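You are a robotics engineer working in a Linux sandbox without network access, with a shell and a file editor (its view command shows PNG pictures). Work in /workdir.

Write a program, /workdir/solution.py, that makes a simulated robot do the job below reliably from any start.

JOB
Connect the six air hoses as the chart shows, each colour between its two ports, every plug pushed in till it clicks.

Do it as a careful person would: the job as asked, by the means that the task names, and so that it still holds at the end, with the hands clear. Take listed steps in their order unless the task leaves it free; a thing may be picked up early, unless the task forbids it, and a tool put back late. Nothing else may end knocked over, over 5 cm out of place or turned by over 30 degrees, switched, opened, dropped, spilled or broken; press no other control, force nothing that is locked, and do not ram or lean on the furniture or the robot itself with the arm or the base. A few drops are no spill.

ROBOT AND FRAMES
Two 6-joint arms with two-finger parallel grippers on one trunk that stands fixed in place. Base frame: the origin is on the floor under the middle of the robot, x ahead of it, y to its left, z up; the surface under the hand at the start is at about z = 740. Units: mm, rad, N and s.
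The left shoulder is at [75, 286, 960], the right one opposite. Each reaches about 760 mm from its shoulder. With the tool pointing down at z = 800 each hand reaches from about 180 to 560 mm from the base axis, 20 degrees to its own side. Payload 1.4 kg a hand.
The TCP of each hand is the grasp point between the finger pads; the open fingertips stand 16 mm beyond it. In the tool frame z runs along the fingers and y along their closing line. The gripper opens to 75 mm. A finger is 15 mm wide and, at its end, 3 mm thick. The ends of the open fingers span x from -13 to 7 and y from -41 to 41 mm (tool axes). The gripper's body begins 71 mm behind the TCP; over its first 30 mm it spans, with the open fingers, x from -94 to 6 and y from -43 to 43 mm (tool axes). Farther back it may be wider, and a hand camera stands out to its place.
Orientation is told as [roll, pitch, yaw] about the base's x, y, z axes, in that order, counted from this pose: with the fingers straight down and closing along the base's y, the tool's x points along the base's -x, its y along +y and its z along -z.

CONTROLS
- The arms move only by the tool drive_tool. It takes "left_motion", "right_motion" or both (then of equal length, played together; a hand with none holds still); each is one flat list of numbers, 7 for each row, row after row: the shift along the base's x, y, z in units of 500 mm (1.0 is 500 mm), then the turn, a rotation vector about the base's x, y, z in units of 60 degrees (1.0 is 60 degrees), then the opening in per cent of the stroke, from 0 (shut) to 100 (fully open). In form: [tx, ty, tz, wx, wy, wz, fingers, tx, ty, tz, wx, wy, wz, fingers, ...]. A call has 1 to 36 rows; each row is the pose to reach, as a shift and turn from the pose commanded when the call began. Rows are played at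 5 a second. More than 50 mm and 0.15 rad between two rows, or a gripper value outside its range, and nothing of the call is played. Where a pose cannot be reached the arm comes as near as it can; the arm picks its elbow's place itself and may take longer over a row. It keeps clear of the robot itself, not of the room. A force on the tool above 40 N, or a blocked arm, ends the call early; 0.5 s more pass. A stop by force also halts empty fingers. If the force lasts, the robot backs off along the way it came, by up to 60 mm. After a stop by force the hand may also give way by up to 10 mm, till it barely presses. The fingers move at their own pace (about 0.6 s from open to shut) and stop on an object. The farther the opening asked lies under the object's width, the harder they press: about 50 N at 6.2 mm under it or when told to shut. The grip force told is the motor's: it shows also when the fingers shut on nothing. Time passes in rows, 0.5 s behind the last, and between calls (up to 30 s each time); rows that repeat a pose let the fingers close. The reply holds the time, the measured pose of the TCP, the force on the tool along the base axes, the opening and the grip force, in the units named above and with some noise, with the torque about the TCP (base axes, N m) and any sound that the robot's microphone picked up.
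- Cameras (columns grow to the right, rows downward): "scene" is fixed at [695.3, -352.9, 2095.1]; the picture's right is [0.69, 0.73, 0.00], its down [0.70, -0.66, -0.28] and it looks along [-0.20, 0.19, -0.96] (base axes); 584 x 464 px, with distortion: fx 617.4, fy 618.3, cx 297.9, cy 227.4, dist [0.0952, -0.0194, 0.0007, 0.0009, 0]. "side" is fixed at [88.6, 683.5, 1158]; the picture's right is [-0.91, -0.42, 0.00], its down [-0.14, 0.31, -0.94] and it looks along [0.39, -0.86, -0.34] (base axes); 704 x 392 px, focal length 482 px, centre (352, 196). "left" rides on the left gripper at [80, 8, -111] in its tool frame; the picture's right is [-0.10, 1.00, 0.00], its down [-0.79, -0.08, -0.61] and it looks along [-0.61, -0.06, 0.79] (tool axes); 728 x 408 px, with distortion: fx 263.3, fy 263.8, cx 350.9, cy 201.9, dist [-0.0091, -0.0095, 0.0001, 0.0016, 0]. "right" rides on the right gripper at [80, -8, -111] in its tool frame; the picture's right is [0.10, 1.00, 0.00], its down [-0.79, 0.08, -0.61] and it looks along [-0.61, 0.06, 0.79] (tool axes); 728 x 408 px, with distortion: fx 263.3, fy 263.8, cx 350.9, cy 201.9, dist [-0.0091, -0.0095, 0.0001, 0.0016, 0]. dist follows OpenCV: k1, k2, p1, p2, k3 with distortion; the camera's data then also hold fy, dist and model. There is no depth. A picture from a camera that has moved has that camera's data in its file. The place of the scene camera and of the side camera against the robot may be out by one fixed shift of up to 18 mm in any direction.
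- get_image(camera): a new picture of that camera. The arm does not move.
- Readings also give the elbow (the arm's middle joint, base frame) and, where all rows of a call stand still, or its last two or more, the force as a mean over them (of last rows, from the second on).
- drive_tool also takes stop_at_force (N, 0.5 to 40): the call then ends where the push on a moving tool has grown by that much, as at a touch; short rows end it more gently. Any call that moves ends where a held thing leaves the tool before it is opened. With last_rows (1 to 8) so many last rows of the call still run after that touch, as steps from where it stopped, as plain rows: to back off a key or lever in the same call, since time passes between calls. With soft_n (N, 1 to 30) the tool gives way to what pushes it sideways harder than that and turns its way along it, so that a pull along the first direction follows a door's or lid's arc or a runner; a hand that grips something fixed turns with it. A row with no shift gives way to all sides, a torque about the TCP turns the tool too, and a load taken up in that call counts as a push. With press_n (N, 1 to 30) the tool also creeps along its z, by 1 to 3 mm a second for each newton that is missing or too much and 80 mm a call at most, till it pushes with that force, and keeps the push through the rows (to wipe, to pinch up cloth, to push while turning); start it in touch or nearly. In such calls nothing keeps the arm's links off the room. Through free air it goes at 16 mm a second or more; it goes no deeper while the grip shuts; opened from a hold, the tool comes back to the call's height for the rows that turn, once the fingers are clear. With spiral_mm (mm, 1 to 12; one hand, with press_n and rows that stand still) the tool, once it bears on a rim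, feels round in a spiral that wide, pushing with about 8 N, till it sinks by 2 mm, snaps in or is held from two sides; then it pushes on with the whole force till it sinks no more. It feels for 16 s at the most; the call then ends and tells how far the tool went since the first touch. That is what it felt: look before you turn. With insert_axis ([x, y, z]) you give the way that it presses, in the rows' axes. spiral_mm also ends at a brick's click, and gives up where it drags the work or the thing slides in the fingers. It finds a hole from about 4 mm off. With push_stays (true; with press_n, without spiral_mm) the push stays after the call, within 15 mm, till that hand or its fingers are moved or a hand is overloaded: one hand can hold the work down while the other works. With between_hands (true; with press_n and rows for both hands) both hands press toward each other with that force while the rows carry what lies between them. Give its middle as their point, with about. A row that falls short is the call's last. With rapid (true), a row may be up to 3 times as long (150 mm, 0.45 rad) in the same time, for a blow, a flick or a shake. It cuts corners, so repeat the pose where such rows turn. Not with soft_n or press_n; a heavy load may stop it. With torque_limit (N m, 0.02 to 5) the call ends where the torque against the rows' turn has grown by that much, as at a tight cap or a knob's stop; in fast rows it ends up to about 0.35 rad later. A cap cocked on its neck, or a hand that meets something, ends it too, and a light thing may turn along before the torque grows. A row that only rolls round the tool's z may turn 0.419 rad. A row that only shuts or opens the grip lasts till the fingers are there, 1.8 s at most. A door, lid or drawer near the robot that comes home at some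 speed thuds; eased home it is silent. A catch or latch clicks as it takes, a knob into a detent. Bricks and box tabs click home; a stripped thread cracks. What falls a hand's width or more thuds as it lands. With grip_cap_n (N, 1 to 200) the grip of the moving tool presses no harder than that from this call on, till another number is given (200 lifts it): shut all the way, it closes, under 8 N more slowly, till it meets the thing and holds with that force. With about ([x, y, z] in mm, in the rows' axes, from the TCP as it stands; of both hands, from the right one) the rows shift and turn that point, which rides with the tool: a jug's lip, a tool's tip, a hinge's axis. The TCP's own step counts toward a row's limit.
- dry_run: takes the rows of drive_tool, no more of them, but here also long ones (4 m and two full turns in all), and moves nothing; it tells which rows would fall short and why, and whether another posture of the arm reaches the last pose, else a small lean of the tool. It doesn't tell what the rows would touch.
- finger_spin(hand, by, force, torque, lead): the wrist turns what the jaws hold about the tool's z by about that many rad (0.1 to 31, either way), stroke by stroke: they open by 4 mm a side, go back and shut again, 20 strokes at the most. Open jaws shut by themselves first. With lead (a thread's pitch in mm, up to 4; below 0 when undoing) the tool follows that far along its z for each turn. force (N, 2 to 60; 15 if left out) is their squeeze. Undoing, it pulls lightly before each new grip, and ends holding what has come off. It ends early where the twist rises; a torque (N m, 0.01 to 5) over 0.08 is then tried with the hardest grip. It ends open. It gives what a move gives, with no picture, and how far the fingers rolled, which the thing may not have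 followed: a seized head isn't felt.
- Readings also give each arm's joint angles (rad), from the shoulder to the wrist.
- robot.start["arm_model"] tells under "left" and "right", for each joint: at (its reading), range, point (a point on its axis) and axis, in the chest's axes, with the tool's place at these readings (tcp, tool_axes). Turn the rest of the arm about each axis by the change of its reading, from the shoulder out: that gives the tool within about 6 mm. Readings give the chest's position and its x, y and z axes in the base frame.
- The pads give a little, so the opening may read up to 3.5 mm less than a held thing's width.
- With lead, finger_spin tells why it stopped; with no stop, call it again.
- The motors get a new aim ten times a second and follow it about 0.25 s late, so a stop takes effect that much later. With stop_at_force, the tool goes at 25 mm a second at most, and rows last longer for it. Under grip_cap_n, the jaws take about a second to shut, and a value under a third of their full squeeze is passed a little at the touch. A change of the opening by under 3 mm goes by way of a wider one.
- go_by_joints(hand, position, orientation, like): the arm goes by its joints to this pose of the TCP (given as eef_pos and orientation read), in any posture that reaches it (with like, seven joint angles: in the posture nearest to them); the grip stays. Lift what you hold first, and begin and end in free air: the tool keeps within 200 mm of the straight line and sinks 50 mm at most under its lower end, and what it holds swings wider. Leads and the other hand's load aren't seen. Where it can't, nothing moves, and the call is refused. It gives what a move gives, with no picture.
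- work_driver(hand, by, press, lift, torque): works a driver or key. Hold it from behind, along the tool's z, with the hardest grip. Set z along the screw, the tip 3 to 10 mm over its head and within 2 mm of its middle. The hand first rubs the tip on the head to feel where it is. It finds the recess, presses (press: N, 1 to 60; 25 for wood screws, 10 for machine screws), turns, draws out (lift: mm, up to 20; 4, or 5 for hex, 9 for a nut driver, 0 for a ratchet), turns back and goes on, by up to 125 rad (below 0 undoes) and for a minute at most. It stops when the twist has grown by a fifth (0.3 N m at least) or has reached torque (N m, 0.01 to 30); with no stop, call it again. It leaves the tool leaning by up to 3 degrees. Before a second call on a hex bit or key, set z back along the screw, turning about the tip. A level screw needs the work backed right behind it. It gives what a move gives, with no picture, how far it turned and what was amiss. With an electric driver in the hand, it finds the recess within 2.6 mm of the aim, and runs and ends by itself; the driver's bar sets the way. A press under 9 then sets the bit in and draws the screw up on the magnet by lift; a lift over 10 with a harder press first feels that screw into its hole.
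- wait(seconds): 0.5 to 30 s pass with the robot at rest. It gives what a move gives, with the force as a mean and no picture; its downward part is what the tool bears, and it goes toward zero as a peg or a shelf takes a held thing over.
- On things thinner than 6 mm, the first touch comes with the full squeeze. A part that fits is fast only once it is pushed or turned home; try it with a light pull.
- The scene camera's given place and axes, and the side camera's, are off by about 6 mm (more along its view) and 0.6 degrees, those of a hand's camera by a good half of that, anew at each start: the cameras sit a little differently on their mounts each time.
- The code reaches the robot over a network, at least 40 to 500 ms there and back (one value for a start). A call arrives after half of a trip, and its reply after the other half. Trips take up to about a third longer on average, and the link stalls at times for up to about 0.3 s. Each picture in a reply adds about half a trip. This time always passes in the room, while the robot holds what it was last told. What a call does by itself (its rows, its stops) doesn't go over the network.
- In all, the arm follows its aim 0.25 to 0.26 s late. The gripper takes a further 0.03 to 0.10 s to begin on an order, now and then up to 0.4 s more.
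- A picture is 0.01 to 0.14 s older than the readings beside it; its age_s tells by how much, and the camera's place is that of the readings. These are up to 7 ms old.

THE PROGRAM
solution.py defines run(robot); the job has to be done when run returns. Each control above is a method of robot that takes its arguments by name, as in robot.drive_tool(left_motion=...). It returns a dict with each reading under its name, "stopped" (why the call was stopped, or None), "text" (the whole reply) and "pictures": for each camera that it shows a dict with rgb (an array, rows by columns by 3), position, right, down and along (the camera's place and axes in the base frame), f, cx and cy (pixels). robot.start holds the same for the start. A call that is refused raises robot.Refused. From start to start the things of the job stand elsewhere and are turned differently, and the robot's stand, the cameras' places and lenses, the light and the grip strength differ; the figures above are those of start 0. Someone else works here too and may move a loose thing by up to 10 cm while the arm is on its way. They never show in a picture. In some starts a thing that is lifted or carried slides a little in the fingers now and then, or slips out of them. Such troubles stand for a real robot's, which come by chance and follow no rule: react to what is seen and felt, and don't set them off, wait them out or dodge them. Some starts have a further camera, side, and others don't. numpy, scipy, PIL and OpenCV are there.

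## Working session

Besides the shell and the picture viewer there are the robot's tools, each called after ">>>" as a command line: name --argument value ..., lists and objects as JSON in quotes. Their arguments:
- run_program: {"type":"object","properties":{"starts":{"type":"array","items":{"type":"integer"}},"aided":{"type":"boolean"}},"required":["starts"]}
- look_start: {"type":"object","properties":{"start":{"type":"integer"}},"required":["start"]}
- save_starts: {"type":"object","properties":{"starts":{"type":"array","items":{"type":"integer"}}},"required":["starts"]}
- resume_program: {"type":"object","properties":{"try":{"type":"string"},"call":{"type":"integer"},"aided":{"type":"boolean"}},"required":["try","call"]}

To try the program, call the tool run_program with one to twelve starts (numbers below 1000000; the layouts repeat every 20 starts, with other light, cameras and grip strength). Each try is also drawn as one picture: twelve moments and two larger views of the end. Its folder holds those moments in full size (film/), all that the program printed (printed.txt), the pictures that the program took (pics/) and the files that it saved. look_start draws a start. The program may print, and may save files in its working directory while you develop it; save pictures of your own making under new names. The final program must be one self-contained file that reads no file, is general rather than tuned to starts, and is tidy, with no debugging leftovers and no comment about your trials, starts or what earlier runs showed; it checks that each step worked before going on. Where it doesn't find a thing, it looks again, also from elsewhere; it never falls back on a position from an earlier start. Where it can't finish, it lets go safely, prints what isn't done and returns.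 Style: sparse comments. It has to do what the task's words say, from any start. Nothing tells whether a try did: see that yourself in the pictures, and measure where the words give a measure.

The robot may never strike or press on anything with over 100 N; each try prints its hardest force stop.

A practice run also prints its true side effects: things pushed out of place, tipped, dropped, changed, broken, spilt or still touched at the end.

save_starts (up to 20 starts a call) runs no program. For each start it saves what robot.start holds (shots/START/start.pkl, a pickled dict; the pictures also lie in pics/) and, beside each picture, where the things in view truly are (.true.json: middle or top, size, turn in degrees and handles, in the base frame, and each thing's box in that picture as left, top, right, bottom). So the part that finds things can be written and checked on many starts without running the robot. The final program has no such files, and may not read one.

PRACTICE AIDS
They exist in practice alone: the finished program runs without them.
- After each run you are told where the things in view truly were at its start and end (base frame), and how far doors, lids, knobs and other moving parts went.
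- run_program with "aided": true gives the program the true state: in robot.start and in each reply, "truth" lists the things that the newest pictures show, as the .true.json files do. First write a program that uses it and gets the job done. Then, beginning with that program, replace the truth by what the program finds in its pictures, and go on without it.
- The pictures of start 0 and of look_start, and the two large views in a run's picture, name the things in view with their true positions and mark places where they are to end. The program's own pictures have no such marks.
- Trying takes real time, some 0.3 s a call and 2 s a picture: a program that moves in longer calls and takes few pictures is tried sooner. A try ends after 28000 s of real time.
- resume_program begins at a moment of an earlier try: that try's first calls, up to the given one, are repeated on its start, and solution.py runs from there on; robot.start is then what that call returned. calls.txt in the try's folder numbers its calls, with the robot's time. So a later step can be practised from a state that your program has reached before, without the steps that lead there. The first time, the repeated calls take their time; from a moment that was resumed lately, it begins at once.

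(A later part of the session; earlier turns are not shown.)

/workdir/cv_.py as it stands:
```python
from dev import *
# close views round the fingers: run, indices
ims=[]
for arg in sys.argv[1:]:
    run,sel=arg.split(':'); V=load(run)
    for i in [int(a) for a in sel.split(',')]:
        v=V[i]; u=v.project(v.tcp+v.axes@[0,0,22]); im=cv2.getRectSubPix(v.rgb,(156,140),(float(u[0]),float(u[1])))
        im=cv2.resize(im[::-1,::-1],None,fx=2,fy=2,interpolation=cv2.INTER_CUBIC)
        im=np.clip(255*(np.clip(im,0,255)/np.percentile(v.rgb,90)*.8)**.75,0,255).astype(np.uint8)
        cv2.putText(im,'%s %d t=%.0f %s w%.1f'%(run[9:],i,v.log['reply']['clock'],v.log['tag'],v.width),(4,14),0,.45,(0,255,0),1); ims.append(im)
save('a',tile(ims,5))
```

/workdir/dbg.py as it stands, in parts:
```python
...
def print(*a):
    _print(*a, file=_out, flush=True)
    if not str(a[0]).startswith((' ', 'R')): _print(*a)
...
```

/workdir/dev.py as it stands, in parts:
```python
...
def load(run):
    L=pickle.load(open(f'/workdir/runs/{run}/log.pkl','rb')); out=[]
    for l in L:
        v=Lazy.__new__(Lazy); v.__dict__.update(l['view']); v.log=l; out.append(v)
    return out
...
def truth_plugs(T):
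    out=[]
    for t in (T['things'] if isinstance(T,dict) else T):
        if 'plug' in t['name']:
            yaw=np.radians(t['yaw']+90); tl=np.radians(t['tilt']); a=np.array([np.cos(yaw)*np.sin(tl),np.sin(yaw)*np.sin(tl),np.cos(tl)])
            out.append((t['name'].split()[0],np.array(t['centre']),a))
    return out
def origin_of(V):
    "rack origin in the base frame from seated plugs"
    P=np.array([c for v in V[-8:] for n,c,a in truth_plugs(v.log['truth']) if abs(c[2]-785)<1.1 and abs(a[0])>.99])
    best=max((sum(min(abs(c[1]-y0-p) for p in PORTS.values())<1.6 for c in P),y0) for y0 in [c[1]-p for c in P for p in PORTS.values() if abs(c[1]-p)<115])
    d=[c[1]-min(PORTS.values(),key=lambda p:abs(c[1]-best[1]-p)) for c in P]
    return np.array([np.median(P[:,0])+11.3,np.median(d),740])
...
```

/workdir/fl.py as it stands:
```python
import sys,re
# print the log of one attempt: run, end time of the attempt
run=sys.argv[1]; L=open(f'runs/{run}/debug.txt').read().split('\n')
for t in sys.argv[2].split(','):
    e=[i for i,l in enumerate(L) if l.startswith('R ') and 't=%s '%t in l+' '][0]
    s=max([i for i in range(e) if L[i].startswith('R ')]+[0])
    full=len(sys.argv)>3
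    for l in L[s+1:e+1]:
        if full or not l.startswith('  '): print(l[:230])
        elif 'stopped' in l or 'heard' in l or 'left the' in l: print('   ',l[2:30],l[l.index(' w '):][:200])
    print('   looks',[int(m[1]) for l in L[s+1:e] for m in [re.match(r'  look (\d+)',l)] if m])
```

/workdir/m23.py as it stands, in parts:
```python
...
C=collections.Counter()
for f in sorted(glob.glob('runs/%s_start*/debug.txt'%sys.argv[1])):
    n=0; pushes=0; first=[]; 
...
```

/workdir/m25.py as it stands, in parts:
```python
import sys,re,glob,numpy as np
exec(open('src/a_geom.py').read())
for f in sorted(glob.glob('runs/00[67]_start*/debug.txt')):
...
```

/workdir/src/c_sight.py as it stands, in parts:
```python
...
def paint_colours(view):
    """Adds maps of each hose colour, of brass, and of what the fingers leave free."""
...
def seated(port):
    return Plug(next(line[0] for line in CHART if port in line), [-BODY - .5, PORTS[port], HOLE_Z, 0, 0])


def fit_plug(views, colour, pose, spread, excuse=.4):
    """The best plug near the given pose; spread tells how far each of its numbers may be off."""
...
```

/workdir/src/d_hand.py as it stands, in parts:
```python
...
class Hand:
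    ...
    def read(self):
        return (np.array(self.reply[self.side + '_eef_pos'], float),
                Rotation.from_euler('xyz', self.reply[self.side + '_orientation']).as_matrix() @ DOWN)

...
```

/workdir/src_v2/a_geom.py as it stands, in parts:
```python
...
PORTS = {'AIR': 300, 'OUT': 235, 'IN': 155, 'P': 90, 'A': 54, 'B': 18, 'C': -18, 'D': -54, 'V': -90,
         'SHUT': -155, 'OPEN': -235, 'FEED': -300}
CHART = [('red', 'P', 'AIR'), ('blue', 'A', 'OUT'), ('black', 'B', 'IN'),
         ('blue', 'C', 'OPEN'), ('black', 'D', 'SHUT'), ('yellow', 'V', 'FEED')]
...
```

```bash
cd /workdir && cat > m26.py <<'E'
import sys,re,glob,numpy as np
exec(open('src/a_geom.py').read())
num=lambda s:[float(a) for a in re.findall(r'-?\d+\.?\d*(?:e-?\d+)?',s)]
wrap=lambda a:np.degrees((a+np.pi)%(2*np.pi)-np.pi)
A=[];B=[]
for f in sorted(glob.glob('runs/%s_start*/debug.txt'%sys.argv[1])):
    filled=set(); pend=None; mate=None; loose=[]; spot=None; plans=[]
    for l in open(f):
        if l.startswith(' loose'): loose=np.array(num(l)).reshape(-1,6)
        if l.startswith(' mate') and '[' in l: mate=(float(l.split()[1]),num(l[l.index('['):l.index(']')]))
        if l.startswith(' spot'): spot=num(l)
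        if l.startswith(' refit'): refit=num(l)
        if l.startswith('R '):
            w=l.split()
            if pend and mate and (w[1] in pend[1] or w[1]=='later'):
                kind,line,port,before=pend; other=line[1] if line[2]==port else line[2]; s=np.sign(PORTS[other]-PORTS[port])
                rel=lambda p:np.round([p[0],(p[1]-PORTS[port])*s,wrap(p[3])*s])
                if before is not None: (A if kind=='first' else B).append((f[5:-10],port,rel(before),rel(mate[1]),round(mate[1][2]),round(mate[0],2),l.strip()[2:40]))
            pend=None
            if w[1]=='bare': filled.discard(w[2])
            elif w[1] in PORTS:
                line=next(c for c in CHART if w[1] in c)
                if ' in ' in l:
                    filled.add(w[1])
                    if len(filled&set(line))==1:
                        o=[p for p in loose if 15<np.linalg.norm(p[:2]-refit[:2])<110 and p[5]>.5]
                        pend=('first',line,w[1],o[0] if len(o)==1 else None)
                elif spot and len(filled&set(line))==1: pend=('move',line,(filled&set(line)).pop(),spot)
            mate=None; spot=None
if 'a' in sys.argv[2]:
  for r in sorted(A,key=lambda r:r[2][1]): print(*r)
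print()
if 'b' in sys.argv[2]:
  for r in B: print(*r)
E
python m26.py '00[79]' ab | cut -c1-120
```

```text
007_start0 D [-44. -58. -46.] [-145.  136.  -93.] 9 0.42 SHUT r cost 8.7 move MISSED  t=406
009_start21 FEED [-159.  -43. -106.] [-25. -21. -39.] 43 0.35 V r cost 18.3 connect  FAILED t=1022
007_start1 D [-98. -18. -10.] [-31.  45.  -7.] 7 0.17 SHUT r cost 0.0 connect  in t=472
009_start30 FEED [-95. -18.   6.] [-18.  47.  -4.] 7 0.23 V r cost 2.7 connect  in t=520
009_start35 FEED [-65. -14. -34.] [-33.  30. -11.] 7 0.21 V r cost 0.7 connect  in t=314
009_start36 SHUT [-82. -13.  -5.] [-19.  44.  -6.] 7 0.24 D r cost 9.8 connect  in t=759
007_start1 FEED [-120.  -12. -113.] [-34. -25. -66.] 50 0.46 V r cost 1.1 connect  FAILED t=710
009_start32 AIR [-81.  -9.  -1.] [-18.  46.  -7.] 7 0.17 P l cost 3.6 connect  in t=114
007_start6 AIR [-73.  -6.  -3.] [-29.  51.  -6.] 7 0.26 P l cost 0.6 connect  FAILED t=131
009_start37 AIR [-109.   -6.  -28.] [-23.  48.  -7.] 7 0.21 P l cost 5.5 connect  in t=959
007_start6 SHUT [-118.   -4.   -1.] [-54.  84.  21.] 7 0.26 D r cost 1.3 connect  in t=488
007_start9 FEED [-97.  -4.   5.] [-30.  54.  -3.] 7 0.2 V r cost 0.6 connect  in t=340
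007_start9 SHUT [-124.    1.    5.] [-43.  83.  13.] 7 0.25 D r cost 2.5 connect  in t=482
007_start8 FEED [-108.    2.  -15.] [-24.  48.  -6.] 7 0.22 V r cost 0.6 connect  in t=297
009_start23 FEED [-57.   3.  -4.] [-19.  47.  -4.] 7 0.16 V r cost 2.7 connect  in t=369
009_start21 C [-59.   5.  14.] [-29.   5. -16.] 7 0.1 OPEN r cost 6.5 connect MISSED FAILED 
009_start20 FEED [-170.   10.  -38.] [-57.  91.  22.] 7 0.19 V r cost 0.0 connect  in t=338
007_start0 FEED [-170.   11.  -38.] [-57.  92.  22.] 7 0.23 V r cost 0.0 connect  in t=227
007_start8 SHUT [-125.   11.    1.] [-42.  85.  14.] 7 0.24 D l cost 2.4 connect  in t=437
009_start22 FEED [-139.   11.  -26.] [-30.  63.   1.] 7 0.21 V r cost 0.0 connect  in t=542
009_start32 FEED [-118.   12.   11.] [-30.  62.   2.] 7 0.18 V r cost 0.1 connect  in t=298
009_start37 FEED [-73.  12.  -5.] [-29.  49.  -7.] 7 0.21 V r cost 0.6 connect  in t=314
009_start33 AIR [-94.  13.  13.] [-36.  60.   6.] 7 0.13 P l cost 0.6 connect  in t=144
007_start11 AIR [-167.   18.   -3.] [-50.  93.  21.] 7 0.19 P l cost 16.4 connect  in t=134
007_start1 AIR [-51.  19.   3.] [-30.  51.  -6.] 7 0.2 P l cost 0.6 connect  in t=126
007_start7 FEED [-63.  19.  15.] [-30.  53.  -3.] 7 0.24 V r cost 0.6 connect  FAILED t=434
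009_start21 AIR [-51.  19.   4.] [-30.  51.  -5.] 7 0.13 P l cost 0.6 connect  in t=131
007_start6 FEED [-129.   22.   10.] [-43.  77.  14.] 7 0.31 V r cost 0.0 connect  in t=342
009_start36 FEED [-81.  23.   0.] [-30.  53.   0.] 7 0.19 V r cost 0.6 connect  in t=576
009_start25 AIR [-84.  30.   6.] [-34.  73.   8.] 7 0.17 P l cost 0.0 connect  in t=117
007_start9 AIR [-134.   31.   16.] [-54.  92.  23.] 7 0.23 P l cost 0.5 connect  in t=110
009_start22 SHUT [-50.  36.  -2.] [-31.  64.   1.] 7 0.27 D r cost 5.0 connect MISSED FAILED t=7
007_start8 AIR [-163.   37.   10.] [-23. -55.   1.] 7 0.2 P l cost 2.4 connect  in t=97
007_start14 AIR [-82.  39. -26.] [-30.  71.   5.] 7 0.16 P l cost 0.0 connect  in t=109
009_start25 FEED [-102.   44.   20.] [-46.  98.  20.] 7 0.18 V r cost 0.0 connect  in t=297
007_start7 OUT [-82.  46.  18.] [-104.  109.   38.] 7 0.17 A r cost 8.2 move   t=154
007_start0 AIR [-130.   47.   14.] [-62. 113.  29.] 7 0.18 P l cost 0.0 connect  in t=110
009_start20 AIR [-131.   47.   14.] [-62. 114.  29.] 7 0.17 P l cost 0.0 connect  in t=112
009_start23 AIR [-76.  47.  -8.] [-32.  78.   9.] 7 0.16 P l cost 5.7 connect  in t=579
009_start30 AIR [-136.   49.   24.] [-91.  92.  32.] 7 0.16 P l cost 4.9 connect  FAILED t=170
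009_start22 C [-100.   57.    8.] [-41.  86.  14.] 7 0.13 OPEN r cost 9.1 move   t=635
009_start35 B [-53.  58.  -1.] [-31.  81.  10.] 7 0.19 IN l cost -0.0 connect  in t=241
007_start7 C [-95.  59.  10.] [-55. 100.  23.] 7 0.24 OPEN r cost 8.4 move   t=549
009_start33 C [-73.  59.  -9.] [-33.  89.   8.] 7 0.18 OPEN r cost 5.4 connect  in t=532
009_start33 OUT [-117.   64.   31.] [-68. 118.  32.] 7 0.18 A l cost 1.5 connect  in t=235
007_start11 OUT [-66.  65.   6.] [-39.  92.  15.] 7 0.18 A l cost 1.6 connect  in t=210
007_start9 B [-112.   67.   21.] [-68. 117.  32.] 7 0.19 IN l cost 0.4 connect  in t=268
009_start32 B [-73.  69. -30.] [-31.  87.  -3.] 7 0.29 IN l cost 10.2 move   t=197
009_start37 OUT [-70.  69. -14.] [-40.  92.  15.] 7 0.12 A l cost 0.0 connect  in t=163
009_start30 C [-106.   71.  -15.] [-61. 121.  25.] 7 0.14 OPEN r cost 4.1 connect  in t=649
009_start37 C [-102.   74.    6.] [-62. 101.  26.] 7 0.19 OPEN r cost 9.0 connect MISSED FAILED 
007_start8 C [-124.   77.   17.] [-84. 124.  39.] 7 0.14 OPEN r cost 1.6 connect  in t=372
009_start22 B [-85.  77.   1.] [-54. 104.  23.] 7 0.2 IN l cost 0.7 connect  in t=449
007_start7 B [-85.  79. -19.] [-76. 129.  36.] 7 0.28 IN l cost 0.4 connect  in t=308
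009_start23 B [-89.  81.   2.] [-62. 110.  28.] 7 0.17 IN l cost 0.0 connect  in t=291
009_start36 OUT [-102.   82.   27.] [-75.  99.  30.] 7 0.14 A l cost 8.8 move   t=188
007_start9 C [-86.  83.  -9.] [-61. 109.  26.] 7 0.14 OPEN r cost 3.8 connect  in t=412
007_start7 P [-102.   85.    9.] [-68. 113.  32.] 7 0.19 AIR l cost 0.0 connect  in t=721
007_start9 OUT [-119.   86.   25.] [-80. 127.  37.] 7 0.37 A l cost 3.3 connect  in t=186
009_start33 B [-114.   87.   15.] [-82. 123.  37.] 7 0.18 IN l cost 0.8 connect  in t=325
007_start8 A [-171.   90.   -8.] [-122.  143.   49.] 8 0.13 OUT l cost 7.6 connect  in t=164
009_start35 OUT [-96.  91.  12.] [-62. 117.  29.] 7 0.11 A l cost 0.1 connect  in t=164
007_start8 IN [-72.  93.  -1.] [-48. 105.  22.] 7 0.36 B l cost 7.3 connect  in t=232
009_start36 C [-100.   97.  -11.] [-74. 118.  32.] 7 0.12 OPEN r cost 0.8 connect  in t=667
009_start30 OUT [-50.  99.  -3.] [-42. 102.  18.] 7 0.15 A l cost 1.9 connect  in t=306
009_start23 OUT [-89. 101.  -4.] [-63. 118.  31.] 7 0.11 A r cost 1.5 connect  in t=210
009_start23 C [-107.  102.    5.] [-90. 124.  40.] 7 0.11 OPEN r cost 2.6 connect  in t=461
007_start11 FEED [-106.  108.   -3.] [-83. 128.  38.] 7 0.26 V r cost 0.0 connect  in t=321
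009_start36 AIR [-172.  109.   -7.] [-148.  138.   57.] 8 0.2 P l cost 1.6 connect  in t=112
007_start11 C [-95. 112.   7.] [-81. 140.  33.] 7 0.19 OPEN r cost 5.0 connect  in t=390
007_start14 FEED [-57. 113.   3.] [-55. 112.  25.] 7 0.27 V r cost 6.4 connect  in t=515
009_start36 IN [-61. 113.  -9.] [-52. 112.  24.] 7 0.22 B r cost 8.7 connect  in t=488
009_start20 IN [-124.  115.  -97.] [-11.  74. -67.] 58 0.48 B r cost 6.9 connect  in t=588
007_start14 OPEN [-101.  117.  -28.] [-89. 138.  44.] 7 0.13 C l cost 0.0 connect  in t=362
007_start6 OUT [-121.  124.   17.] [-94. 139.  44.] 8 0.2 A l cost 2.4 connect  FAILED t=543
009_start22 AIR [-158.  133.   21.] [-159.  129.   36.] 7 0.17 P l cost 11.9 move   t=116
009_start25 IN [-117.  136.    1.] [-96. 142.  48.] 7 0.15 B l cost 0.4 connect  in t=214
007_start6 IN [-132.  137.   37.] [-132.  152.   62.] 7 0.27 B l cost 0.2 connect  FAILED t=241
009_start37 IN [-78. 142.   8.] [-73. 138.  37.] 7 0.18 B l cost 0.0 connect  in t=239
007_start14 IN [-58. 143. -10.] [-64. 128.  33.] 7 0.16 B l cost 0.0 connect  in t=260
009_start33 D [-126.  149.   62.] [-16. 110.  -0.] 30 0.57 SHUT r cost 10.5 connect MISSED FAILED
007_start1 A [-143.  154.    9.] [-131.  154.   60.] 7 0.17 OUT l cost 0.6 connect  in t=216
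009_start21 A [-142.  154.    8.] [-138.  147.   61.] 7 0.12 OUT l cost 6.9 move   t=227
009_start23 D [-135.  172.   11.] [-27. 217.  36.] 7 0.24 SHUT r cost 2.9 connect  FAILED t=760
009_start20 OUT [-150.  174.    6.] [-152.  199.   66.] 16 0.12 A l cost 9.8 move   t=193
007_start1 V [-12. 176. -69.] [-27. 161.  -7.] 7 0.18 FEED r cost 8.6 move   t=1002
007_start1 OPEN [-86. 181. -62.] [-20. -33. -49.] 41 0.23 C r cost 1.0 connect  in t=389
009_start20 OPEN [-91. 231. -49.] [-58. 194.  36.] 7 0.12 C r cost 0.0 connect  in t=461
009_start22 A [-31. 235.  -8.] [-25. 235.  37.] 7 0.16 OUT l cost 8.5 move   t=248
007_start6 OPEN [-44. 245. -28.] [-141.  266.   78.] 16 0.11 C l cost 0.2 connect  in t=422
007_start11 SHUT [-107.  246.   29.] [-112.  166.   56.] 7 0.49 D r cost 0.6 connect  in t=530
009_start35 P [-128.  246.   -5.] [-116.  159.   55.] 7 0.18 AIR l cost 0.0 connect  in t=501
009_start35 OPEN [-79. 289.   4.] [-122.  219.   67.] 7 0.11 C r cost 0.5 connect  in t=392

007_start0 D [-86. 125. -60.] [-26. -28. -41.] 7 0.4 SHUT r cost 2.7 connect MISSED FAILED 
007_start0 OUT [-122.  121.   -0.] [-146.  264.   87.] 16 0.12 A l cost 25.1 connect  FAILED t=880
007_start0 OUT [-86. 181.  -0.] [-157.  289.  108.] 9 0.58 A l cost 9.4 connect  FAILED t=925
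007_start0 OUT [-134.  109.   -0.] [-131.  137.   29.] 11 0.1 A l cost 20.6 move   t=958
007_start0 OUT [-110.  169.   -0.] [-95. 135.   8.] 7 0.14 A r cost 0.1 connect  in t=1001
007_start1 V [-98. 198.  -0.] [-93. 271.  53.] 8 0.21 FEED r cost 0.8 connect  in t=1044
007_start6 AIR [-98. 150.  -0.] [-97. 161.  42.] 8 0.22 P l cost 0.4 connect  in t=163
007_start7 OUT [-134.  145.   20.] [-143.  176.   56.] 9 0.16 A l cost 7.9 connect  in t=206
007_start7 FEED [-98. 174.   0.] [-95. 180.  44.] 8 0.2 V r cost 2.0 connect  in t=476
007_start7 C [-98. 181.  -0.] [-151.  185.   66.] 8 0.12 OPEN r cost 13.1 move   t=582
007_start7 C [-98. 193.  -0.] [-148.  120.   36.] 17 0.13 OPEN r cost 4.2 connect  in t=625
009_start20 OUT [-134.  119.   20.] [-126.  124.   52.] 9 0.11 A l cost 5.8 connect  in t=239
009_start21 A [-110.  178.   60.] [-104.  174.   56.] 7 0.13 OUT l cost 0.0 connect  in t=277
009_start21 C [-86.  77.  -0.] [-66. 108.  32.] 7 0.11 OPEN r cost 0.0 connect  in t=564
009_start21 D [-86.  99.  -0.] [-61. 123.  28.] 7 0.15 SHUT r cost 0.0 connect  in t=770
009_start21 FEED [-98. 189.   0.] [-108.  206.   55.] 10 0.15 V r cost 0.0 connect  in t=1072
009_start22 AIR [-134.  190.   60.] [-194.  184.   93.] 9 0.16 P l cost 1.9 connect  in t=166
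009_start22 A [-86. 153.   0.] [-26. 233.  29.] 9 0.32 OUT l cost 11.7 move   t=285
009_start22 A [-86. 153.   0.] [-27. 167.  -3.] 11 0.24 OUT l cost 2.1 connect  in t=325
009_start22 C [-86. 221.  40.] [-78. 179.  29.] 11 0.11 OPEN r cost 8.3 connect  in t=685
009_start23 D [-86. 101.  -0.] [-36. 137.  12.] 19 0.36 SHUT r cost 1.2 connect MISSED FAILED 
009_start23 D [-86. 101.  -0.] [-140.   61.  -13.] 18 0.85 SHUT r cost 13.9 move   t=919
009_start23 D [-86.  93.  -0.] [-19. 165.  12.] 40 0.74 SHUT r cost 27.3 move   t=963
009_start23 D [-86.  97.  -0.] [-15. 163.  -3.] 45 0.52 SHUT r cost 19.1 connect MISSED FAILED
009_start30 AIR [-98. 238.  -0.] [-110.  224.   61.] 9 0.15 P l cost 2.3 connect  in t=217
009_start30 D [-86. 111.  -0.] [-133.  173.   65.] 10 0.18 SHUT r cost 16.0 move   t=920
009_start30 D [-86.  81.  20.] [-129.  144.   61.] 10 0.28 SHUT r cost 6.2 connect  in t=978
009_start32 B [-86. 191.  40.] [-78. 177.  37.] 7 0.23 IN l cost -0.0 connect  in t=232
009_start33 D [-170.  150.   -0.] [-30. 158.  -6.] 8 0.23 SHUT r cost 6.7 connect  in t=865
009_start36 OUT [-122.  161.   -0.] [-58. 139.  36.] 12 0.32 A l cost 10.1 connect MISSED FAILED t=
009_start36 OUT [-122.  173.   -0.] [-126.  177.   58.] 8 0.1 A l cost 1.8 connect  in t=388
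009_start37 D [-86.  97.  -0.] [ -1. 209.  39.] 11 0.61 SHUT r cost 16.0 move   t=596
009_start37 D [-86. 105.  40.] [ -4. 167.  22.] 40 0.59 SHUT r cost 28.6 move   t=642
009_start37 D [-86. 123.  60.] [-16. 167.  -2.] 34 0.76 SHUT r cost 26.4 move   t=697 POP
009_start37 V [-86. 202.  20.] [-72. 186.  34.] 7 0.22 FEED r cost 0.0 connect  in t=819
```

```bash
cd /workdir && python fl.py 009_start21 421,461,655 | cut -c1-200;  python fl.py 009_start22 764| cut -c1-200; python fl.py 009_start33 577,615,755| cut -c1-200; python fl.py 009_start36 221| cut -c1-200; python fl.py 009_start37 378,505| cut -c1-200
```

```text
 loose [array([-29.41, -23.37,   7.  ,   0.28,   0.  ,   0.66])]
 mate 0.10479249697584951 [-29.41 -23.37   7.     0.28   0.  ] 0.6649710245576274
 plan OPEN True right part [-29.41 -23.37   7.     0.28   0.  ] score 0.66 cost 6.5 met 4.1 hit 0.1 in 1.2 -10 28.0 0 21 3 False entry [ -8.2  -14.86   0.  ]
 exit [-34.97 -19.46   0.  ]
 refit [-29.67 -23.4    7.     0.31   0.  ] 0.78
 refit [-29.82 -23.66   7.     0.29   0.  ] 0.76
 short [ -1.6  -10.61   7.72]
    drive call 229 t=413.6 right  w 0.0 0.0 {'opening': 0, 'hold': 1} stopped in row 1 (right hand): the force on the tool passed its limit at 40 N (the reading 
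 width 0.0
R OPEN r cost 6.5 connect MISSED FAILED t=421 
   looks [74, 75, 76, 77, 78, 79, 80]
 loose [array([-25.4 , -28.4 ,   7.  ,   0.2 ,   0.  ,   0.59])]
 mate 0.11126725799664387 [-25.4 -28.4   7.    0.2   0. ] 0.5942552159239911
 plan OPEN True right part [-25.4 -28.4   7.    0.2   0. ] score 0.59 cost 11.8 met 2.3 hit 0.2 in 0.9 -13 28.0 -14 18 0 False entry [  2.36 -11.77   0.  ]
 plan OPEN False right part [-65.6  -36.46   7.     0.2    0.  ] score 0.00 cost 14.7 met 2.9 hit 0.9 in 0.0 -7 28.0 0 21 0 False entry [0. 0. 0.]
 exit [-34.12 -12.96   0.  ]
 refit [-25.13 -28.05   7.     0.19   0.  ] 0.80
 refit [-26.17 -28.13   7.     0.22   0.  ] 0.76
 short [ 4.81 -9.1  10.45]
 width 0.0
R OPEN r cost 11.8 connect MISSED FAILED t=461 
   looks [81, 82, 83, 84, 85, 86, 87]
 loose [array([-93.36,  12.39,   7.  ,   0.04,   0.  ,   0.88]), array([ -96.08, -198.83,    7.  ,   -0.57,    0.  ,    0.53]), array([-90.34, -58.96,   7.  ,   0.01,   0.  ,   0.5 ])]
 mate 0.22026472754862758 [ -96.08 -198.83    7.     -0.57    0.  ] 0.52682710195449
 plan SHUT True right part [ -96.08 -198.83    7.     -0.57    0.  ] score 0.53 cost 4.0 met 2.3 hit 0.0 in 0.9 -10 28.0 0 21 -3 False entry [ 6.51 10.08  0.  ]
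 exit [-6.98 22.37  0.  ]
 refit [ -94.94 -198.37    7.     -0.59    0.  ] 0.58
 refit [ -98.9  -197.15    7.     -0.5     0.  ] 0.11
 short [4.38 1.35 5.3 ]
 width 0.0
R SHUT r cost 4.0 connect MISSED FAILED t=655 
   looks [113, 114, 115, 116, 117, 118, 119]
 loose [array([-30.67, -91.42,   7.  ,   0.02,   0.  ,   0.53])]
 mate 0.26680124665487676 [-30.67 -91.42   7.     0.02   0.  ] 0.5304470722078033
 plan D True right part [-30.67 -91.42   7.     0.02   0.  ] score 0.53 cost 5.0 met 3.2 hit 0.0 in 1.7 -10 28.0 0 24 0 False entry [  0.41 -18.     0.  ]
 exit [-32.44 -24.75   0.  ]
 refit [-30.95 -91.2    7.     0.03   0.  ] 0.42
 refit [-30.74 -90.58   7.     0.24   0.  ] 0.42
 short [ -1.82 -15.5    4.01]
 width 0.0
R D r cost 5.0 connect MISSED FAILED t=764 
   looks [141, 142, 143, 144, 145, 146, 147]
 loose [array([-161.68, -197.27,    7.  ,   -0.87,    0.  ,    0.64]), array([-117.35, -181.66,    7.  ,   -1.09,    0.  ,    0.51]), array([-147.27, -136.96,   19.88,   -1.19,   -0.02,    0.46])]
 plan SHUT True right part [-161.68 -197.27    7.     -0.87    0.  ] score 0.64 cost 14.2 met 9.3 hit 0.4 in 1.2 -13 28.0 14 21 -3 False entry [-16.91   1.43   0.  ]
 plan D True right part [-117.35 -181.66    7.     -1.09    0.  ] score 0.51 cost 24.5 met 22.5 hit 0.0 in 1.1 -13 34 0 24 0 False entry [ 7.85 10.88  0.  ]
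 plan D True right part [-147.27 -136.96   19.88   -1.19   -0.02] score 0.46 cost 3.2 met 2.9 hit 0.0 in 0.0 -13 28.0 0 24 0 False entry [0. 0. 0.]
 exit [-19.59  24.44   0.  ]
 refit [-144.44 -137.06   20.47   -1.12    0.06] 0.49
 refit [-144.09 -137.37   21.     -1.02    0.06] 0.48
 short [-0.59  0.7   1.49]
 width 0.0
R D r cost 3.2 connect MISSED FAILED t=577 
   looks [104, 105, 106, 107, 108, 109, 110]
 loose [array([-161.82, -197.36,    7.  ,   -0.88,    0.  ,    0.64]), array([-117.72, -181.51,    8.03,   -1.09,   -0.07,    0.57]), array([-148.76, -137.23,   21.78,   -1.16,   -0.01,    0.45])]
 plan SHUT True right part [-161.82 -197.36    7.     -0.88    0.  ] score 0.64 cost 13.6 met 8.7 hit 0.4 in 1.2 -13 28.0 14 21 -3 False entry [-16.9    1.55   0.  ]
 plan D True right part [-117.72 -181.51    8.03   -1.09   -0.07] score 0.57 cost 20.5 met 19.1 hit 0.0 in 1.1 -10 28.0 0 18 0 False entry [ 7.85 10.88  0.  ]
 plan D True right part [-148.76 -137.23   21.78   -1.16   -0.01] score 0.45 cost 7.4 met 0.3 hit 0.0 in 0.0 -13 28.0 0 21 -3 False entry [0. 0. 0.]
 plan SHUT False right part [-193.3  -157.34    7.     -0.95    0.  ] score 0.00 cost 9.1 met 0.6 hit 0.0 in 0.0 -7 28.0 0 21 0 False entry [0. 0. 0.]
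 plan D False right part [-160.73  -90.4    11.27   -1.05    0.  ] score 0.00 cost 10.7 met 0.0 hit 0.0 in 0.0 -7 28.0 0 21 0 False entry [0. 0. 0.]
 plan D False right part [-167.76  -80.31   13.08   -0.95    0.  ] score 0.00 cost 9.6 met 0.2 hit 0.0 in 0.0 -7 12 0 21 0 True entry [0. 0. 0.]
 exit [-17.56  25.06   0.  ]
 refit [-146.09 -136.17   22.03   -1.11    0.03] 0.48
 refit [-146.27 -137.35   22.93   -1.04    0.06] 0.56
 short [-0.3   2.79  0.88]
 width 0.0
R D r cost 7.4 connect MISSED FAILED t=615 
   looks [111, 112, 113, 114, 115, 116, 117]
 loose []
 mate 0.572266577538796 [ -16.02 -163.59   29.5     6.29    0.05] 0.2745372269458612
 plan SHUT True right part [ -16.02 -163.59   29.5     6.29    0.05] score 0.27 cost 10.5 met 0.0 hit 0.0 in 0.0 -10 28.0 0 24 0 False entry [0. 0. 0.]
 plan SHUT False right part [ -66.26 -169.13   28.8     0.1     0.  ] score 0.00 cost 15.0 met 0.0 hit 0.0 in -0.0 -7 12 0 21 0 False entry [0. 0. 0.]
 exit [-48.    -0.43   0.  ]
 refit [ -17.92 -161.97   29.25    6.41    0.08] 0.25
R SHUT r cost 10.5 connect MISSED FAILED t=755 
   looks [134, 135, 136, 137, 138]
 loose [array([-115.88,  -46.79,    7.  ,    0.16,    0.  ,    0.83]), array([-100.11, -115.22,    7.  ,    0.12,    0.  ,    0.82]), array([-57.71,  95.93,  12.08,  -0.63,  -0.08,   0.45])]
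 mate 0.3152563444646278 [-57.71  95.93  12.08  -0.63  -0.08] 0.4489484368151301
 plan A True left part [-57.71  95.93  12.08  -0.63  -0.08] score 0.45 cost 10.1 met 4.1 hit 1.1 in 1.7 -10 28.0 0 24 0 False entry [10.55 14.59  0.  ]
 plan A False left part [-107.3   130.93   19.14   -0.52    0.  ] score 0.00 cost 19.2 met 6.7 hit 0.0 in 0.6 -7 12 0 21 0 False entry [2.99 5.2  0.  ]
 exit [-14.44  36.35   0.  ]
 refit [-57.92  95.22  11.83  -0.57  -0.07] 0.76
 refit [-57.06  92.96  11.76  -0.62  -0.07] 0.76
 short [4.59 3.86 7.07]
 width 0.0
R A l cost 10.1 connect MISSED FAILED t=221 
   looks [48, 49, 50, 51, 52, 53, 54]
 loose [array([ -62.08, -118.9 ,    7.  ,   -0.46,    0.  ,    0.48])]
 mate 0.1901102682268171 [ -62.08 -118.9     7.     -0.46    0.  ] 0.47510210938760083
 plan OPEN True right part [ -62.08 -118.9     7.     -0.46    0.  ] score 0.48 cost 9.0 met 3.6 hit 0.6 in 0.5 -10 34 14 21 -3 False entry [-2.67 -5.37  0.  ]
 plan OPEN False right part [-126.12  -88.65    7.     -0.36    0.  ] score 0.00 cost 10.0 met 0.8 hit 0.0 in 0.0 -7 12 0 21 0 False entry [0. 0. 0.]
 exit [-16.09  -5.41   0.  ]
 refit [ -62.98 -118.38    7.     -0.46    0.  ] 0.58
 refit [ -64.39 -118.73    7.     -0.48    0.  ] 0.63
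 short [6.91 0.7  6.15]
 width 0.0
R OPEN r cost 9.0 connect MISSED FAILED t=378 
   looks [88, 89, 90, 91, 92, 93, 94]
 loose [array([ -29.96, -218.2 ,    7.  ,   -0.32,    0.  ,    0.67])]
 mate 0.26120837397536406 [ -29.96 -218.2     7.     -0.32    0.  ] 0.674573119066015
 plan SHUT True right part [ -29.96 -218.2     7.     -0.32    0.  ] score 0.67 cost 3.3 met 0.0 hit 0.3 in 0.2 -13 28.0 -14 18 0 False entry [0. 0. 0.]
 exit [-31.37  10.25   0.  ]
 refit [ -29.3  -218.26    7.     -0.32    0.  ] 0.21
R SHUT r cost 3.3 connect MISSED FAILED t=505 
   looks [113, 114, 115, 116, 117]
```

```bash
cd /workdir && python cv_.py 009_start21:78,79,80,85,86,87,117,118,119 009_start22:145,146,147 009_start33:108,109,110,138 009_start36:52,53,54 009_start37:92,93,94,117
```

```text
(no output)
```

View /workdir/v/a.png

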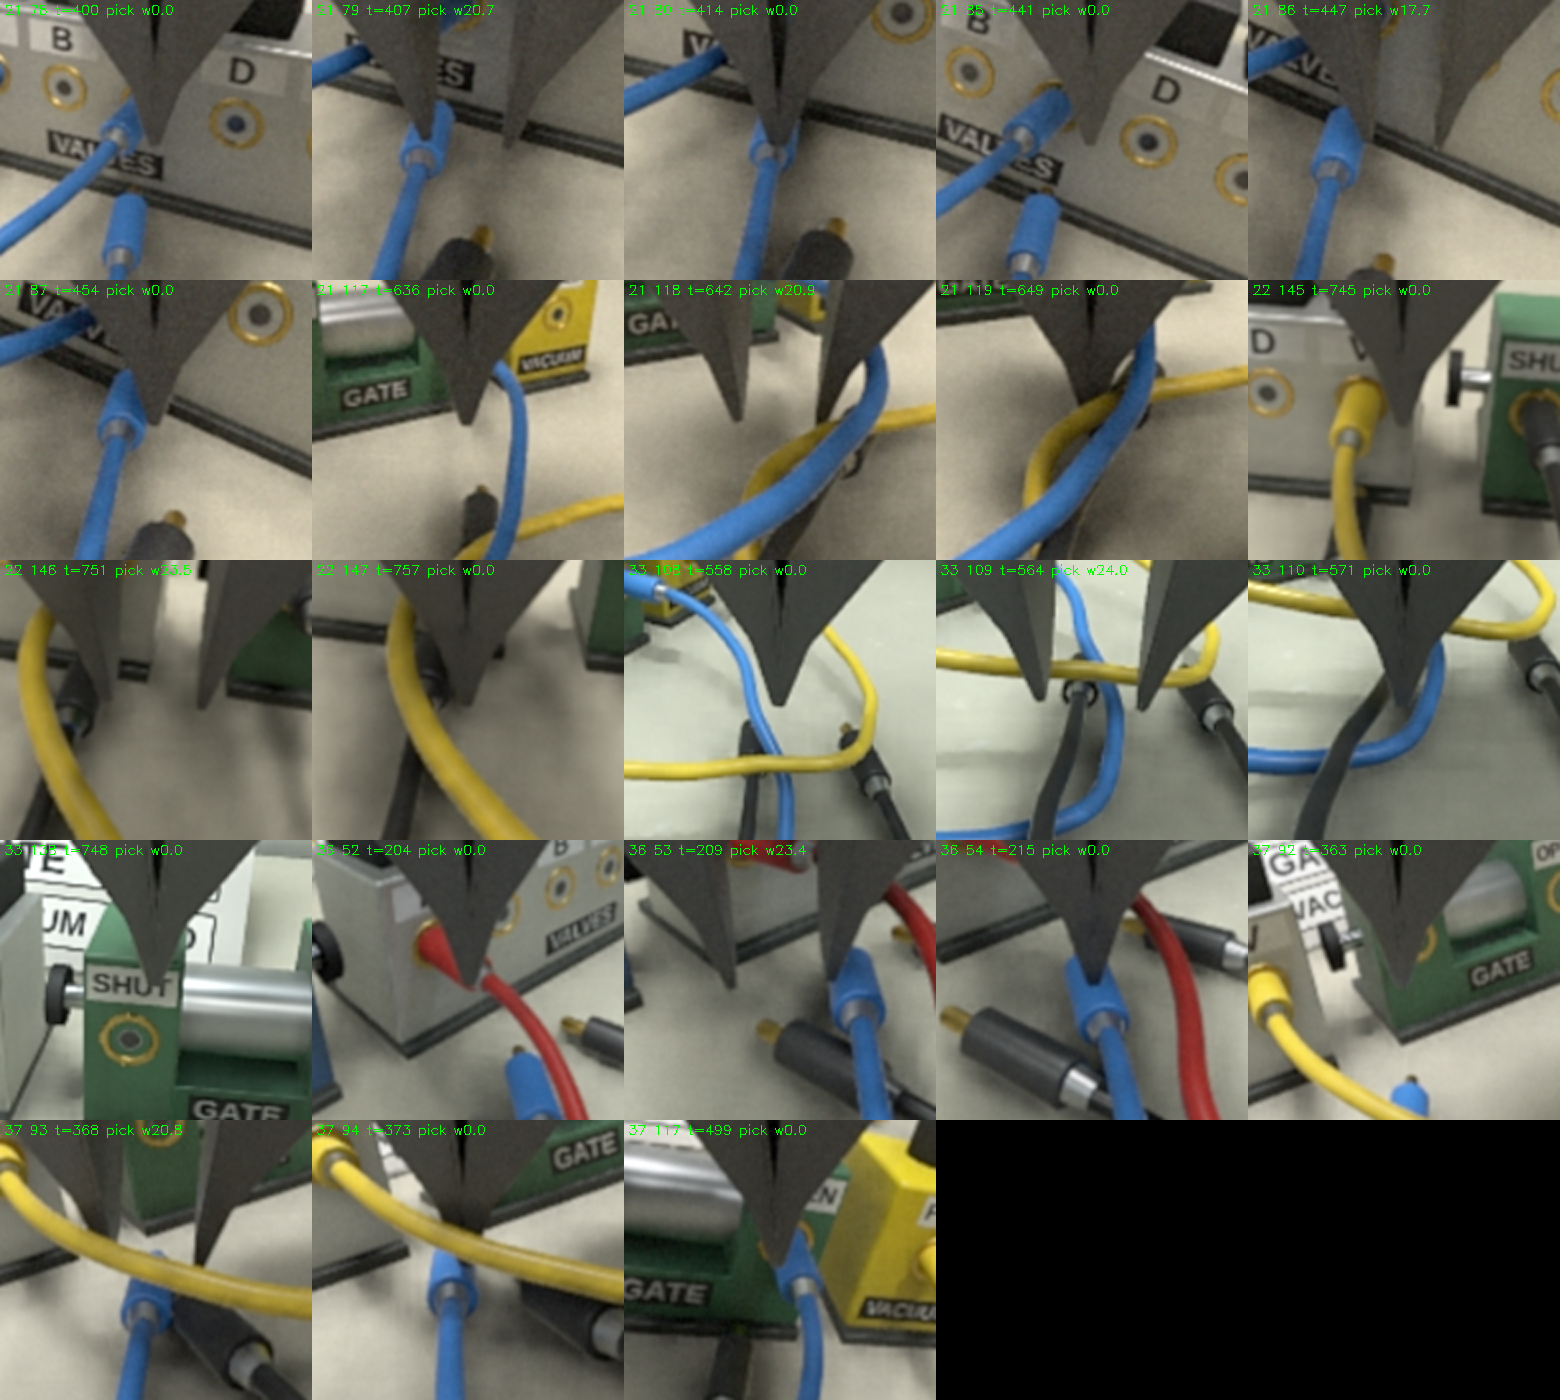

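```bash
cd /workdir && python fl.py 009_start35 72 full | grep -v "^  look" | tail -16 | cut -c1-260; grep -h "fingers" runs/009_start*/debug.txt | grep -v drive | cut -c1-100; python - <<'E'
from dev import *
for s in (21,23,35,36,37):
    V=load(f'009_start{s}'); org=origin_of(V); seen={}
    for v in V[-8:]:
        for n,c,a in truth_plugs(v.log['truth']):
            q=c-org; port=min(PORTS,key=lambda k:abs(PORTS[k]-q[1])); seen[port]=(q.round(1),a.round(2))
    print(s,org,{k:v for k,v in seen.items() if abs(v[0][0]+11.3)>.8 or abs(v[0][2]-45)>.8})
print(V[-1].log['truth'][:3] if isinstance(V[-1].log['truth'],list) else V[-1].log['truth'])
E
```

```text
 exit [-17.92   1.65   0.  ]
  drive call 40 t=60.7 left at [-140.81  338.4    75.39] [ -0.01 -27.98  -5.2 ] lag [ 0.93 -0.45 -1.09] [ 0.02 -0.01 -0.1 ] F [-0.3 -0.1  2. ] w 0.0 44.4 {'opening': 0}  
 refit [-126.18  336.5     7.     -0.11    0.  ] 0.84
  drive call 42 t=62.6 left at [-137.95  337.48   33.26] [  0.33 -27.93  -6.29] lag [ 1.55  0.07 -1.39] [-0.25 -0.13 -0.45] F [-0.7  1.   2.9] w 0.0 44.8 {'step': 12}  
  drive call 43 t=63.9 left at [-137.93  338.06   32.38] [  0.25 -28.01  -6.43] lag [ 1.55 -0.43 -0.49] [-0.14 -0.06 -0.29] F [-1.   1.   0.9] w 24.0 0.1 {'opening': 24, 'hold': 1}  
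 refit [-126.42  333.97    7.     -0.12    0.  ] 0.65
  drive call 45 t=65.6 left at [-137.25  336.07   19.31] [  0.13 -27.67  -6.7 ] lag [ 0.83 -1.04 -2.51] [-0.3  -0.41 -0.58] F [-5.8  0.4 16.5] w 24.0 0.0 {'step': 6.0}  
 short [1.07 0.66 2.01]
  drive call 46 t=66.5 left at [-137.41  335.99   18.81] [ -0.   -27.57  -6.69] lag [ 1.03 -0.94 -4.02] [-0.19 -0.52 -0.53] F [-11.3   1.1  26.6] w 24.0 0.0   
  drive call 47 t=67.5 left at [-136.87  336.15   19.68] [ -0.11 -28.22  -6.75] lag [0. 0. 0.] [0. 0. 0.] F [-1.5 -1.2  2.7] w 15.6 0.0 {'opening': 0, 'hold': 1} stopped in row 1 (left hand): the force on the tool passed its limit
 width 15.6
  drive call 49 t=69.3 left at [-135.44  336.69   19.77] [  0.21 -27.89  -6.94] lag [-0.7 -0.2 -0.1] [-0.3  -0.41  0.09] F [-3.1  0.4  2.8] w 23.5 0.1 {'opening': 23, 'hold': 1}  
  drive call 50 t=71.0 left at [-176.07  337.09  137.15] [  0.08 -27.53  -6.64] lag [ 0.68 -0.4   2.82] [ 0.03 -0.36 -0.25] F [ 0.1 -0.7 -2.3] w 23.5 0.0 {'step': 30}  
  drive call 51 t=72.3 left at [-175.76  337.43  137.44] [  0.18 -27.52  -6.94] lag [ 0.38 -0.7   2.52] [-0.02 -0.36  0.01] F [-0.4 -0.1 -1.8] w 0.0 44.3 {'opening': 0, 'hold': 1}  
R AIR l cost 0.0 connect MISSED FAILED t=72 
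   looks [0, 1, 2, 3, 4, 5, 6, 7, 8, 9, 10, 11, 12, 13, 14, 15, 16, 17, 18, 19, 20]
 fingers 2 [  84.53   -6.31 -117.9 ] [  78.82   -6.55 -107.41]
 fingers 2 [  77.51   12.23 -110.87] [  80.37    9.47 -111.48]
 fingers 2 [  85.72   -7.32 -114.95] [  81.13   -8.32 -110.62]
 fingers 2 [  81.21    9.31 -109.4 ] [  81.23    7.6  -111.16]
 fingers 2 [  81.86   -6.64 -113.68] [  81.21   -8.2  -110.5 ]
 fingers 2 [  78.06   11.52 -110.7 ] [  81.47    8.32 -111.3 ]
 fingers 2 [  78.8    -8.38 -109.12] [  79.31   -8.21 -109.8 ]
 fingers 2 [  79.33    9.73 -111.87] [  79.28    7.32 -111.38]
 fingers 2 [  79.93   -5.8  -110.7 ] [  80.62   -9.13 -110.01]
 fingers 4 [  80.66    7.88 -105.19] [  81.02    6.68 -111.45]
 fingers 2 [  78.16   -5.4  -109.57] [  79.56   -8.71 -110.1 ]
 fingers 2 [  76.89    8.42 -109.25] [  79.4     7.04 -111.32]
 fingers 2 [  77.57  -10.6  -101.98] [  79.58   -7.3  -109.88]
 fingers 2 [  78.38   10.06 -105.98] [  78.85    8.52 -111.86]
 fingers 2 [  77.36   -6.12 -108.8 ] [  79.19   -8.44 -110.  ]
 fingers 2 [  79.69    7.24 -108.94] [  79.29    6.86 -111.42]
 fingers 2 [  76.2    -5.36 -107.02] [  81.19   -7.57 -110.13]
 fingers 2 [  84.12    6.71 -116.11] [  81.42    8.77 -111.55]
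 fingers 2 [  81.5    -5.27 -112.3 ] [  80.22   -6.57 -110.06]
 fingers 2 [  74.5     7.64 -105.56] [  79.91    8.72 -111.6 ]
 fingers 2 [  81.51  -12.32 -109.87] [  80.03   -8.61 -110.34]
 fingers 2 [  80.36    5.93 -103.52] [  80.18    6.85 -111.43]
 fingers 4 [  75.95   -7.69 -108.59] [  81.6    -8.31 -109.71]
 fingers 4 [  83.5     9.77 -112.82] [  81.84    8.01 -111.56]
21 [545.3 -50.  740. ] {'OPEN': (array([ -12.3, -234. ,   45. ]), array([-1.  ,  0.05,  0.  ])), 'C': (array([-15.3, -20. ,  45. ]), array([-1.  , -0.09, -0.02]))}
23 [ 495.3 -100.   740. ] {'OUT': (array([-12.3, 234. ,  45. ]), array([1.  , 0.03, 0.02])), 'OPEN': (array([ -88.3, -244. ,   12. ]), array([ 0.32, -0.85,  0.42])), 'D': (array([-12.3, -55. ,  45. ]), array([1.  , 0.05, 0.02]))}
35 [495.3   0.  740. ] {'AIR': (array([-13.3, 299. ,  45. ]), array([1.  , 0.03, 0.  ])), 'D': (array([-12.3, -54. ,  44. ]), array([-1.  , -0.02, -0.03]))}
36 [545.3 -50.  740. ] {'P': (array([-13.3,  91. ,  45. ]), array([ 1.  , -0.03,  0.  ])), 'AIR': (array([-13.3, 299. ,  45. ]), array([ 1.  ,  0.05, -0.02])), 'A': (array([-11.3,  55. ,  44. ]), array([ 1.  , -0.03, -0.03]))}
37 [495.3   0.  740. ] {'OPEN': (array([ -25.3, -227. ,   13. ]), array([ 0.84, -0.27,  0.47]))}
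[{'name': 'red air hose', 'centre': [389.0, 196.0, 774.0], 'corners': [[463.0, 300.0, 785.0], [362.0, 249.0, 772.0], [355.0, 147.0, 766.0], [463.0, 91.0, 784.0]], 'top_z': 785.0}, {'name': 'red hose plug', 'centre': [484.0, 90.0, 785.0], 'size': [14.0, 14.0, 46.0], 'yaw': -91.0, 'tilt': 91, 'foot_top_z': [775.0, 794.0]}, {'name': 'red hose plug', 'centre': [484.0, 300.0, 785.0], 'size': [14.0, 14.0, 46.0], 'yaw': -89.0, 'tilt': 90, 'foot_top_z': [778.0, 792.0]}]
```

```bash
cd /workdir && python - <<'E'
from dev import *
import re
for s,ports in ((21,['C','OPEN']),(35,['AIR']),(36,['P','AIR'])):
    V=load(f'009_start{s}'); org=origin_of(V)
    for port in ports:
        last=None; out=[]
        for i,v in enumerate(V):
            for n,c,a in truth_plugs(v.log['truth'] or []):
                q=c-org
                if abs(q[1]-PORTS[port])<6 and q[0]>-22 and abs(q[2]-45)<5:
                    k=(round(q[0]),round(q[1]-PORTS[port]),round(q[2]))
                    if k!=last: out.append((i,round(v.log['reply']['clock']),k))
                    last=k
        print(s,port,out)
E
grep -h "heard" runs/009_start*/debug.txt | sed 's/.*\[.heard/heard/' | sort | uniq -c | sort -rn | head; python fl.py 009_start21 379 2>/dev/null | tail -5; grep "^R " runs/009_start21/debug.txt
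```

```text
21 C [(74, 384, (-11, 0, 45)), (79, 407, (-12, 2, 44)), (80, 414, (-13, 1, 43)), (81, 423, (-13, 1, 45)), (86, 447, (-13, 2, 44)), (87, 454, (-13, 2, 42)), (88, 463, (-15, 1, 45)), (94, 496, (-15, 1, 44)), (102, 545, (-15, -1, 44)), (104, 566, (-15, -1, 45)), (119, 649, (-15, -2, 45)), (129, 700, (-15, -1, 45)), (131, 725, (-15, -2, 45))]
21 OPEN [(104, 566, (-11, 0, 45)), (120, 658, (-11, 1, 45)), (131, 725, (-12, 1, 45))]
35 AIR [(117, 504, (-13, -1, 45))]
36 P [(32, 114, (-11, 0, 45)), (48, 192, (-12, 1, 45)), (53, 209, (-12, -2, 45)), (54, 215, (-12, -3, 43)), (55, 224, (-13, 0, 45)), (60, 240, (-13, 2, 45)), (61, 247, (-13, 2, 43)), (62, 251, (-13, 1, 44)), (86, 411, (-13, 0, 44)), (87, 416, (-13, 0, 43)), (88, 420, (-13, 1, 45))]
36 AIR [(23, 78, (-11, 0, 45)), (48, 192, (-13, -1, 45))]
    122 heard: snap']
      2 heard: pop']
R AIR l cost 0.0 connect  in t=90 
R P l cost 0.6 connect  in t=131 
R A l cost 5.8 connect  in t=180 
R OUT l cost 6.9 move   t=227 
R OUT l cost 0.0 connect  in t=277 
R later ('black', 'B', 'IN') cost 6.4
R later ('yellow', 'V', 'FEED') cost 6.7
R C r cost 2.5 connect  in t=382 
R OPEN r cost 6.5 connect MISSED FAILED t=421 
R OPEN r cost 11.8 connect MISSED FAILED t=461 
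R OPEN r cost 17.6 move   t=514 
R OPEN r cost 0.0 connect  in t=564 
R D r cost 0.0 connect  in t=617 
R SHUT r cost 4.0 connect MISSED FAILED t=655 
R SHUT r cost 11.2 move   t=723 
R SHUT r cost 0.0 connect  in t=770 
R IN l cost 0.0 connect  in t=821 
R B r cost 0.0 connect  in t=872 
R FEED r cost 6.4 connect  in t=923 
R V r cost 18.3 connect  FAILED t=1022 
R V r cost 0.0 connect  in t=1072 
```

```bash
cd /workdir && cat > m27.py <<'E'
from dev import *
A=[]
for run in sys.argv[1:]:
    V=load(run); org=origin_of(V); W=[paint_colours(v) for v in V[-8:]]; T={}
    for v in W:
        for n,c,a in truth_plugs(v.log['truth']):
            q=c-org; port=min(PORTS,key=lambda k:abs(PORTS[k]-q[1]))
            if abs(q[2]-45)<3: T[port]=q[0]+11.3
    out=''
    for port in W[-1].log['filled']:
        fit=fit_plug([v for v in W if v.placed and abs(v.p[1]-PORTS[port])<230],seated(port).colour,seated(port).pose,[4,.7,.7,.04,.03])
        A.append((port,fit.p[0]+15.5,T.get(port,0),fit.score))
import collections
for port in PORTS: print(port,' '.join('%5.1f/%2.0f'%(a[1],a[2]) for a in A if a[0]==port),' score %.2f'%np.mean([a[3] for a in A if a[0]==port]))
E
python m27.py 009_start{20,21,22,23,30,33,35,36,37}
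```

```text
AIR   2.2/ 0   2.2/ 0   2.4/-1   2.4/-0   2.7/ 0   2.1/ 0   1.4/-2   1.3/-2   2.2/-0  score 0.74
OUT   0.5/ 0   0.5/ 0   0.9/ 0  -0.1/-1  -0.0/ 0   0.9/ 0   0.4/-0   0.8/ 0  -0.0/-0  score 0.46
IN   2.7/ 0   3.0/ 0   1.7/ 0   3.2/-0  -0.6/ 0   2.9/ 0   2.2/-0   3.4/ 0   2.5/-0  score 0.44
P   1.3/ 0   1.3/ 0   1.2/-1   1.5/-0   1.6/ 0   1.6/ 0   1.5/-0   0.3/-2   1.3/-0  score 0.70
A   1.4/ 0   0.8/ 0   1.1/ 0   1.2/-0   0.9/ 0   0.9/ 0   1.6/-0   0.9/ 0   1.0/-0  score 0.63
B  -0.4/ 0  -0.4/ 0  -0.7/ 0   0.2/-0   3.6/ 0   1.1/ 0   0.7/-0   0.8/ 0  -0.4/-0  score 0.41
C   1.1/ 0  -2.5/-4   0.4/-1   1.2/-0   1.4/ 0   0.9/ 0   0.9/-0   1.3/ 0   0.7/-0  score 0.65
D  -0.2/ 0  -0.4/ 0   0.2/ 0  -0.3/-1   0.1/ 0   0.3/ 0   0.8/-1   1.4/ 0   1.2/-0  score 0.48
V   1.3/ 0   1.7/ 0   1.3/ 0   1.0/ 0   1.5/ 0   1.0/ 0   1.3/ 0   1.1/ 0  -0.1/ 0  score 0.68
SHUT   0.9/ 0  -0.4/ 0   0.4/ 0  -0.9/ 0   0.9/-1   0.1/-0   0.8/ 0  score 0.43
OPEN   0.5/ 0   0.7/-1   0.2/-1  -1.6/-3   1.0/ 0   1.5/-1   0.9/-0   0.9/ 0  -0.4/-2  score 0.59
FEED   2.2/ 0   1.9/ 0   2.4/ 0   1.0/ 0   2.4/ 0   3.0/ 0   2.4/ 0   2.6/ 0   1.6/ 0  score 0.45
```

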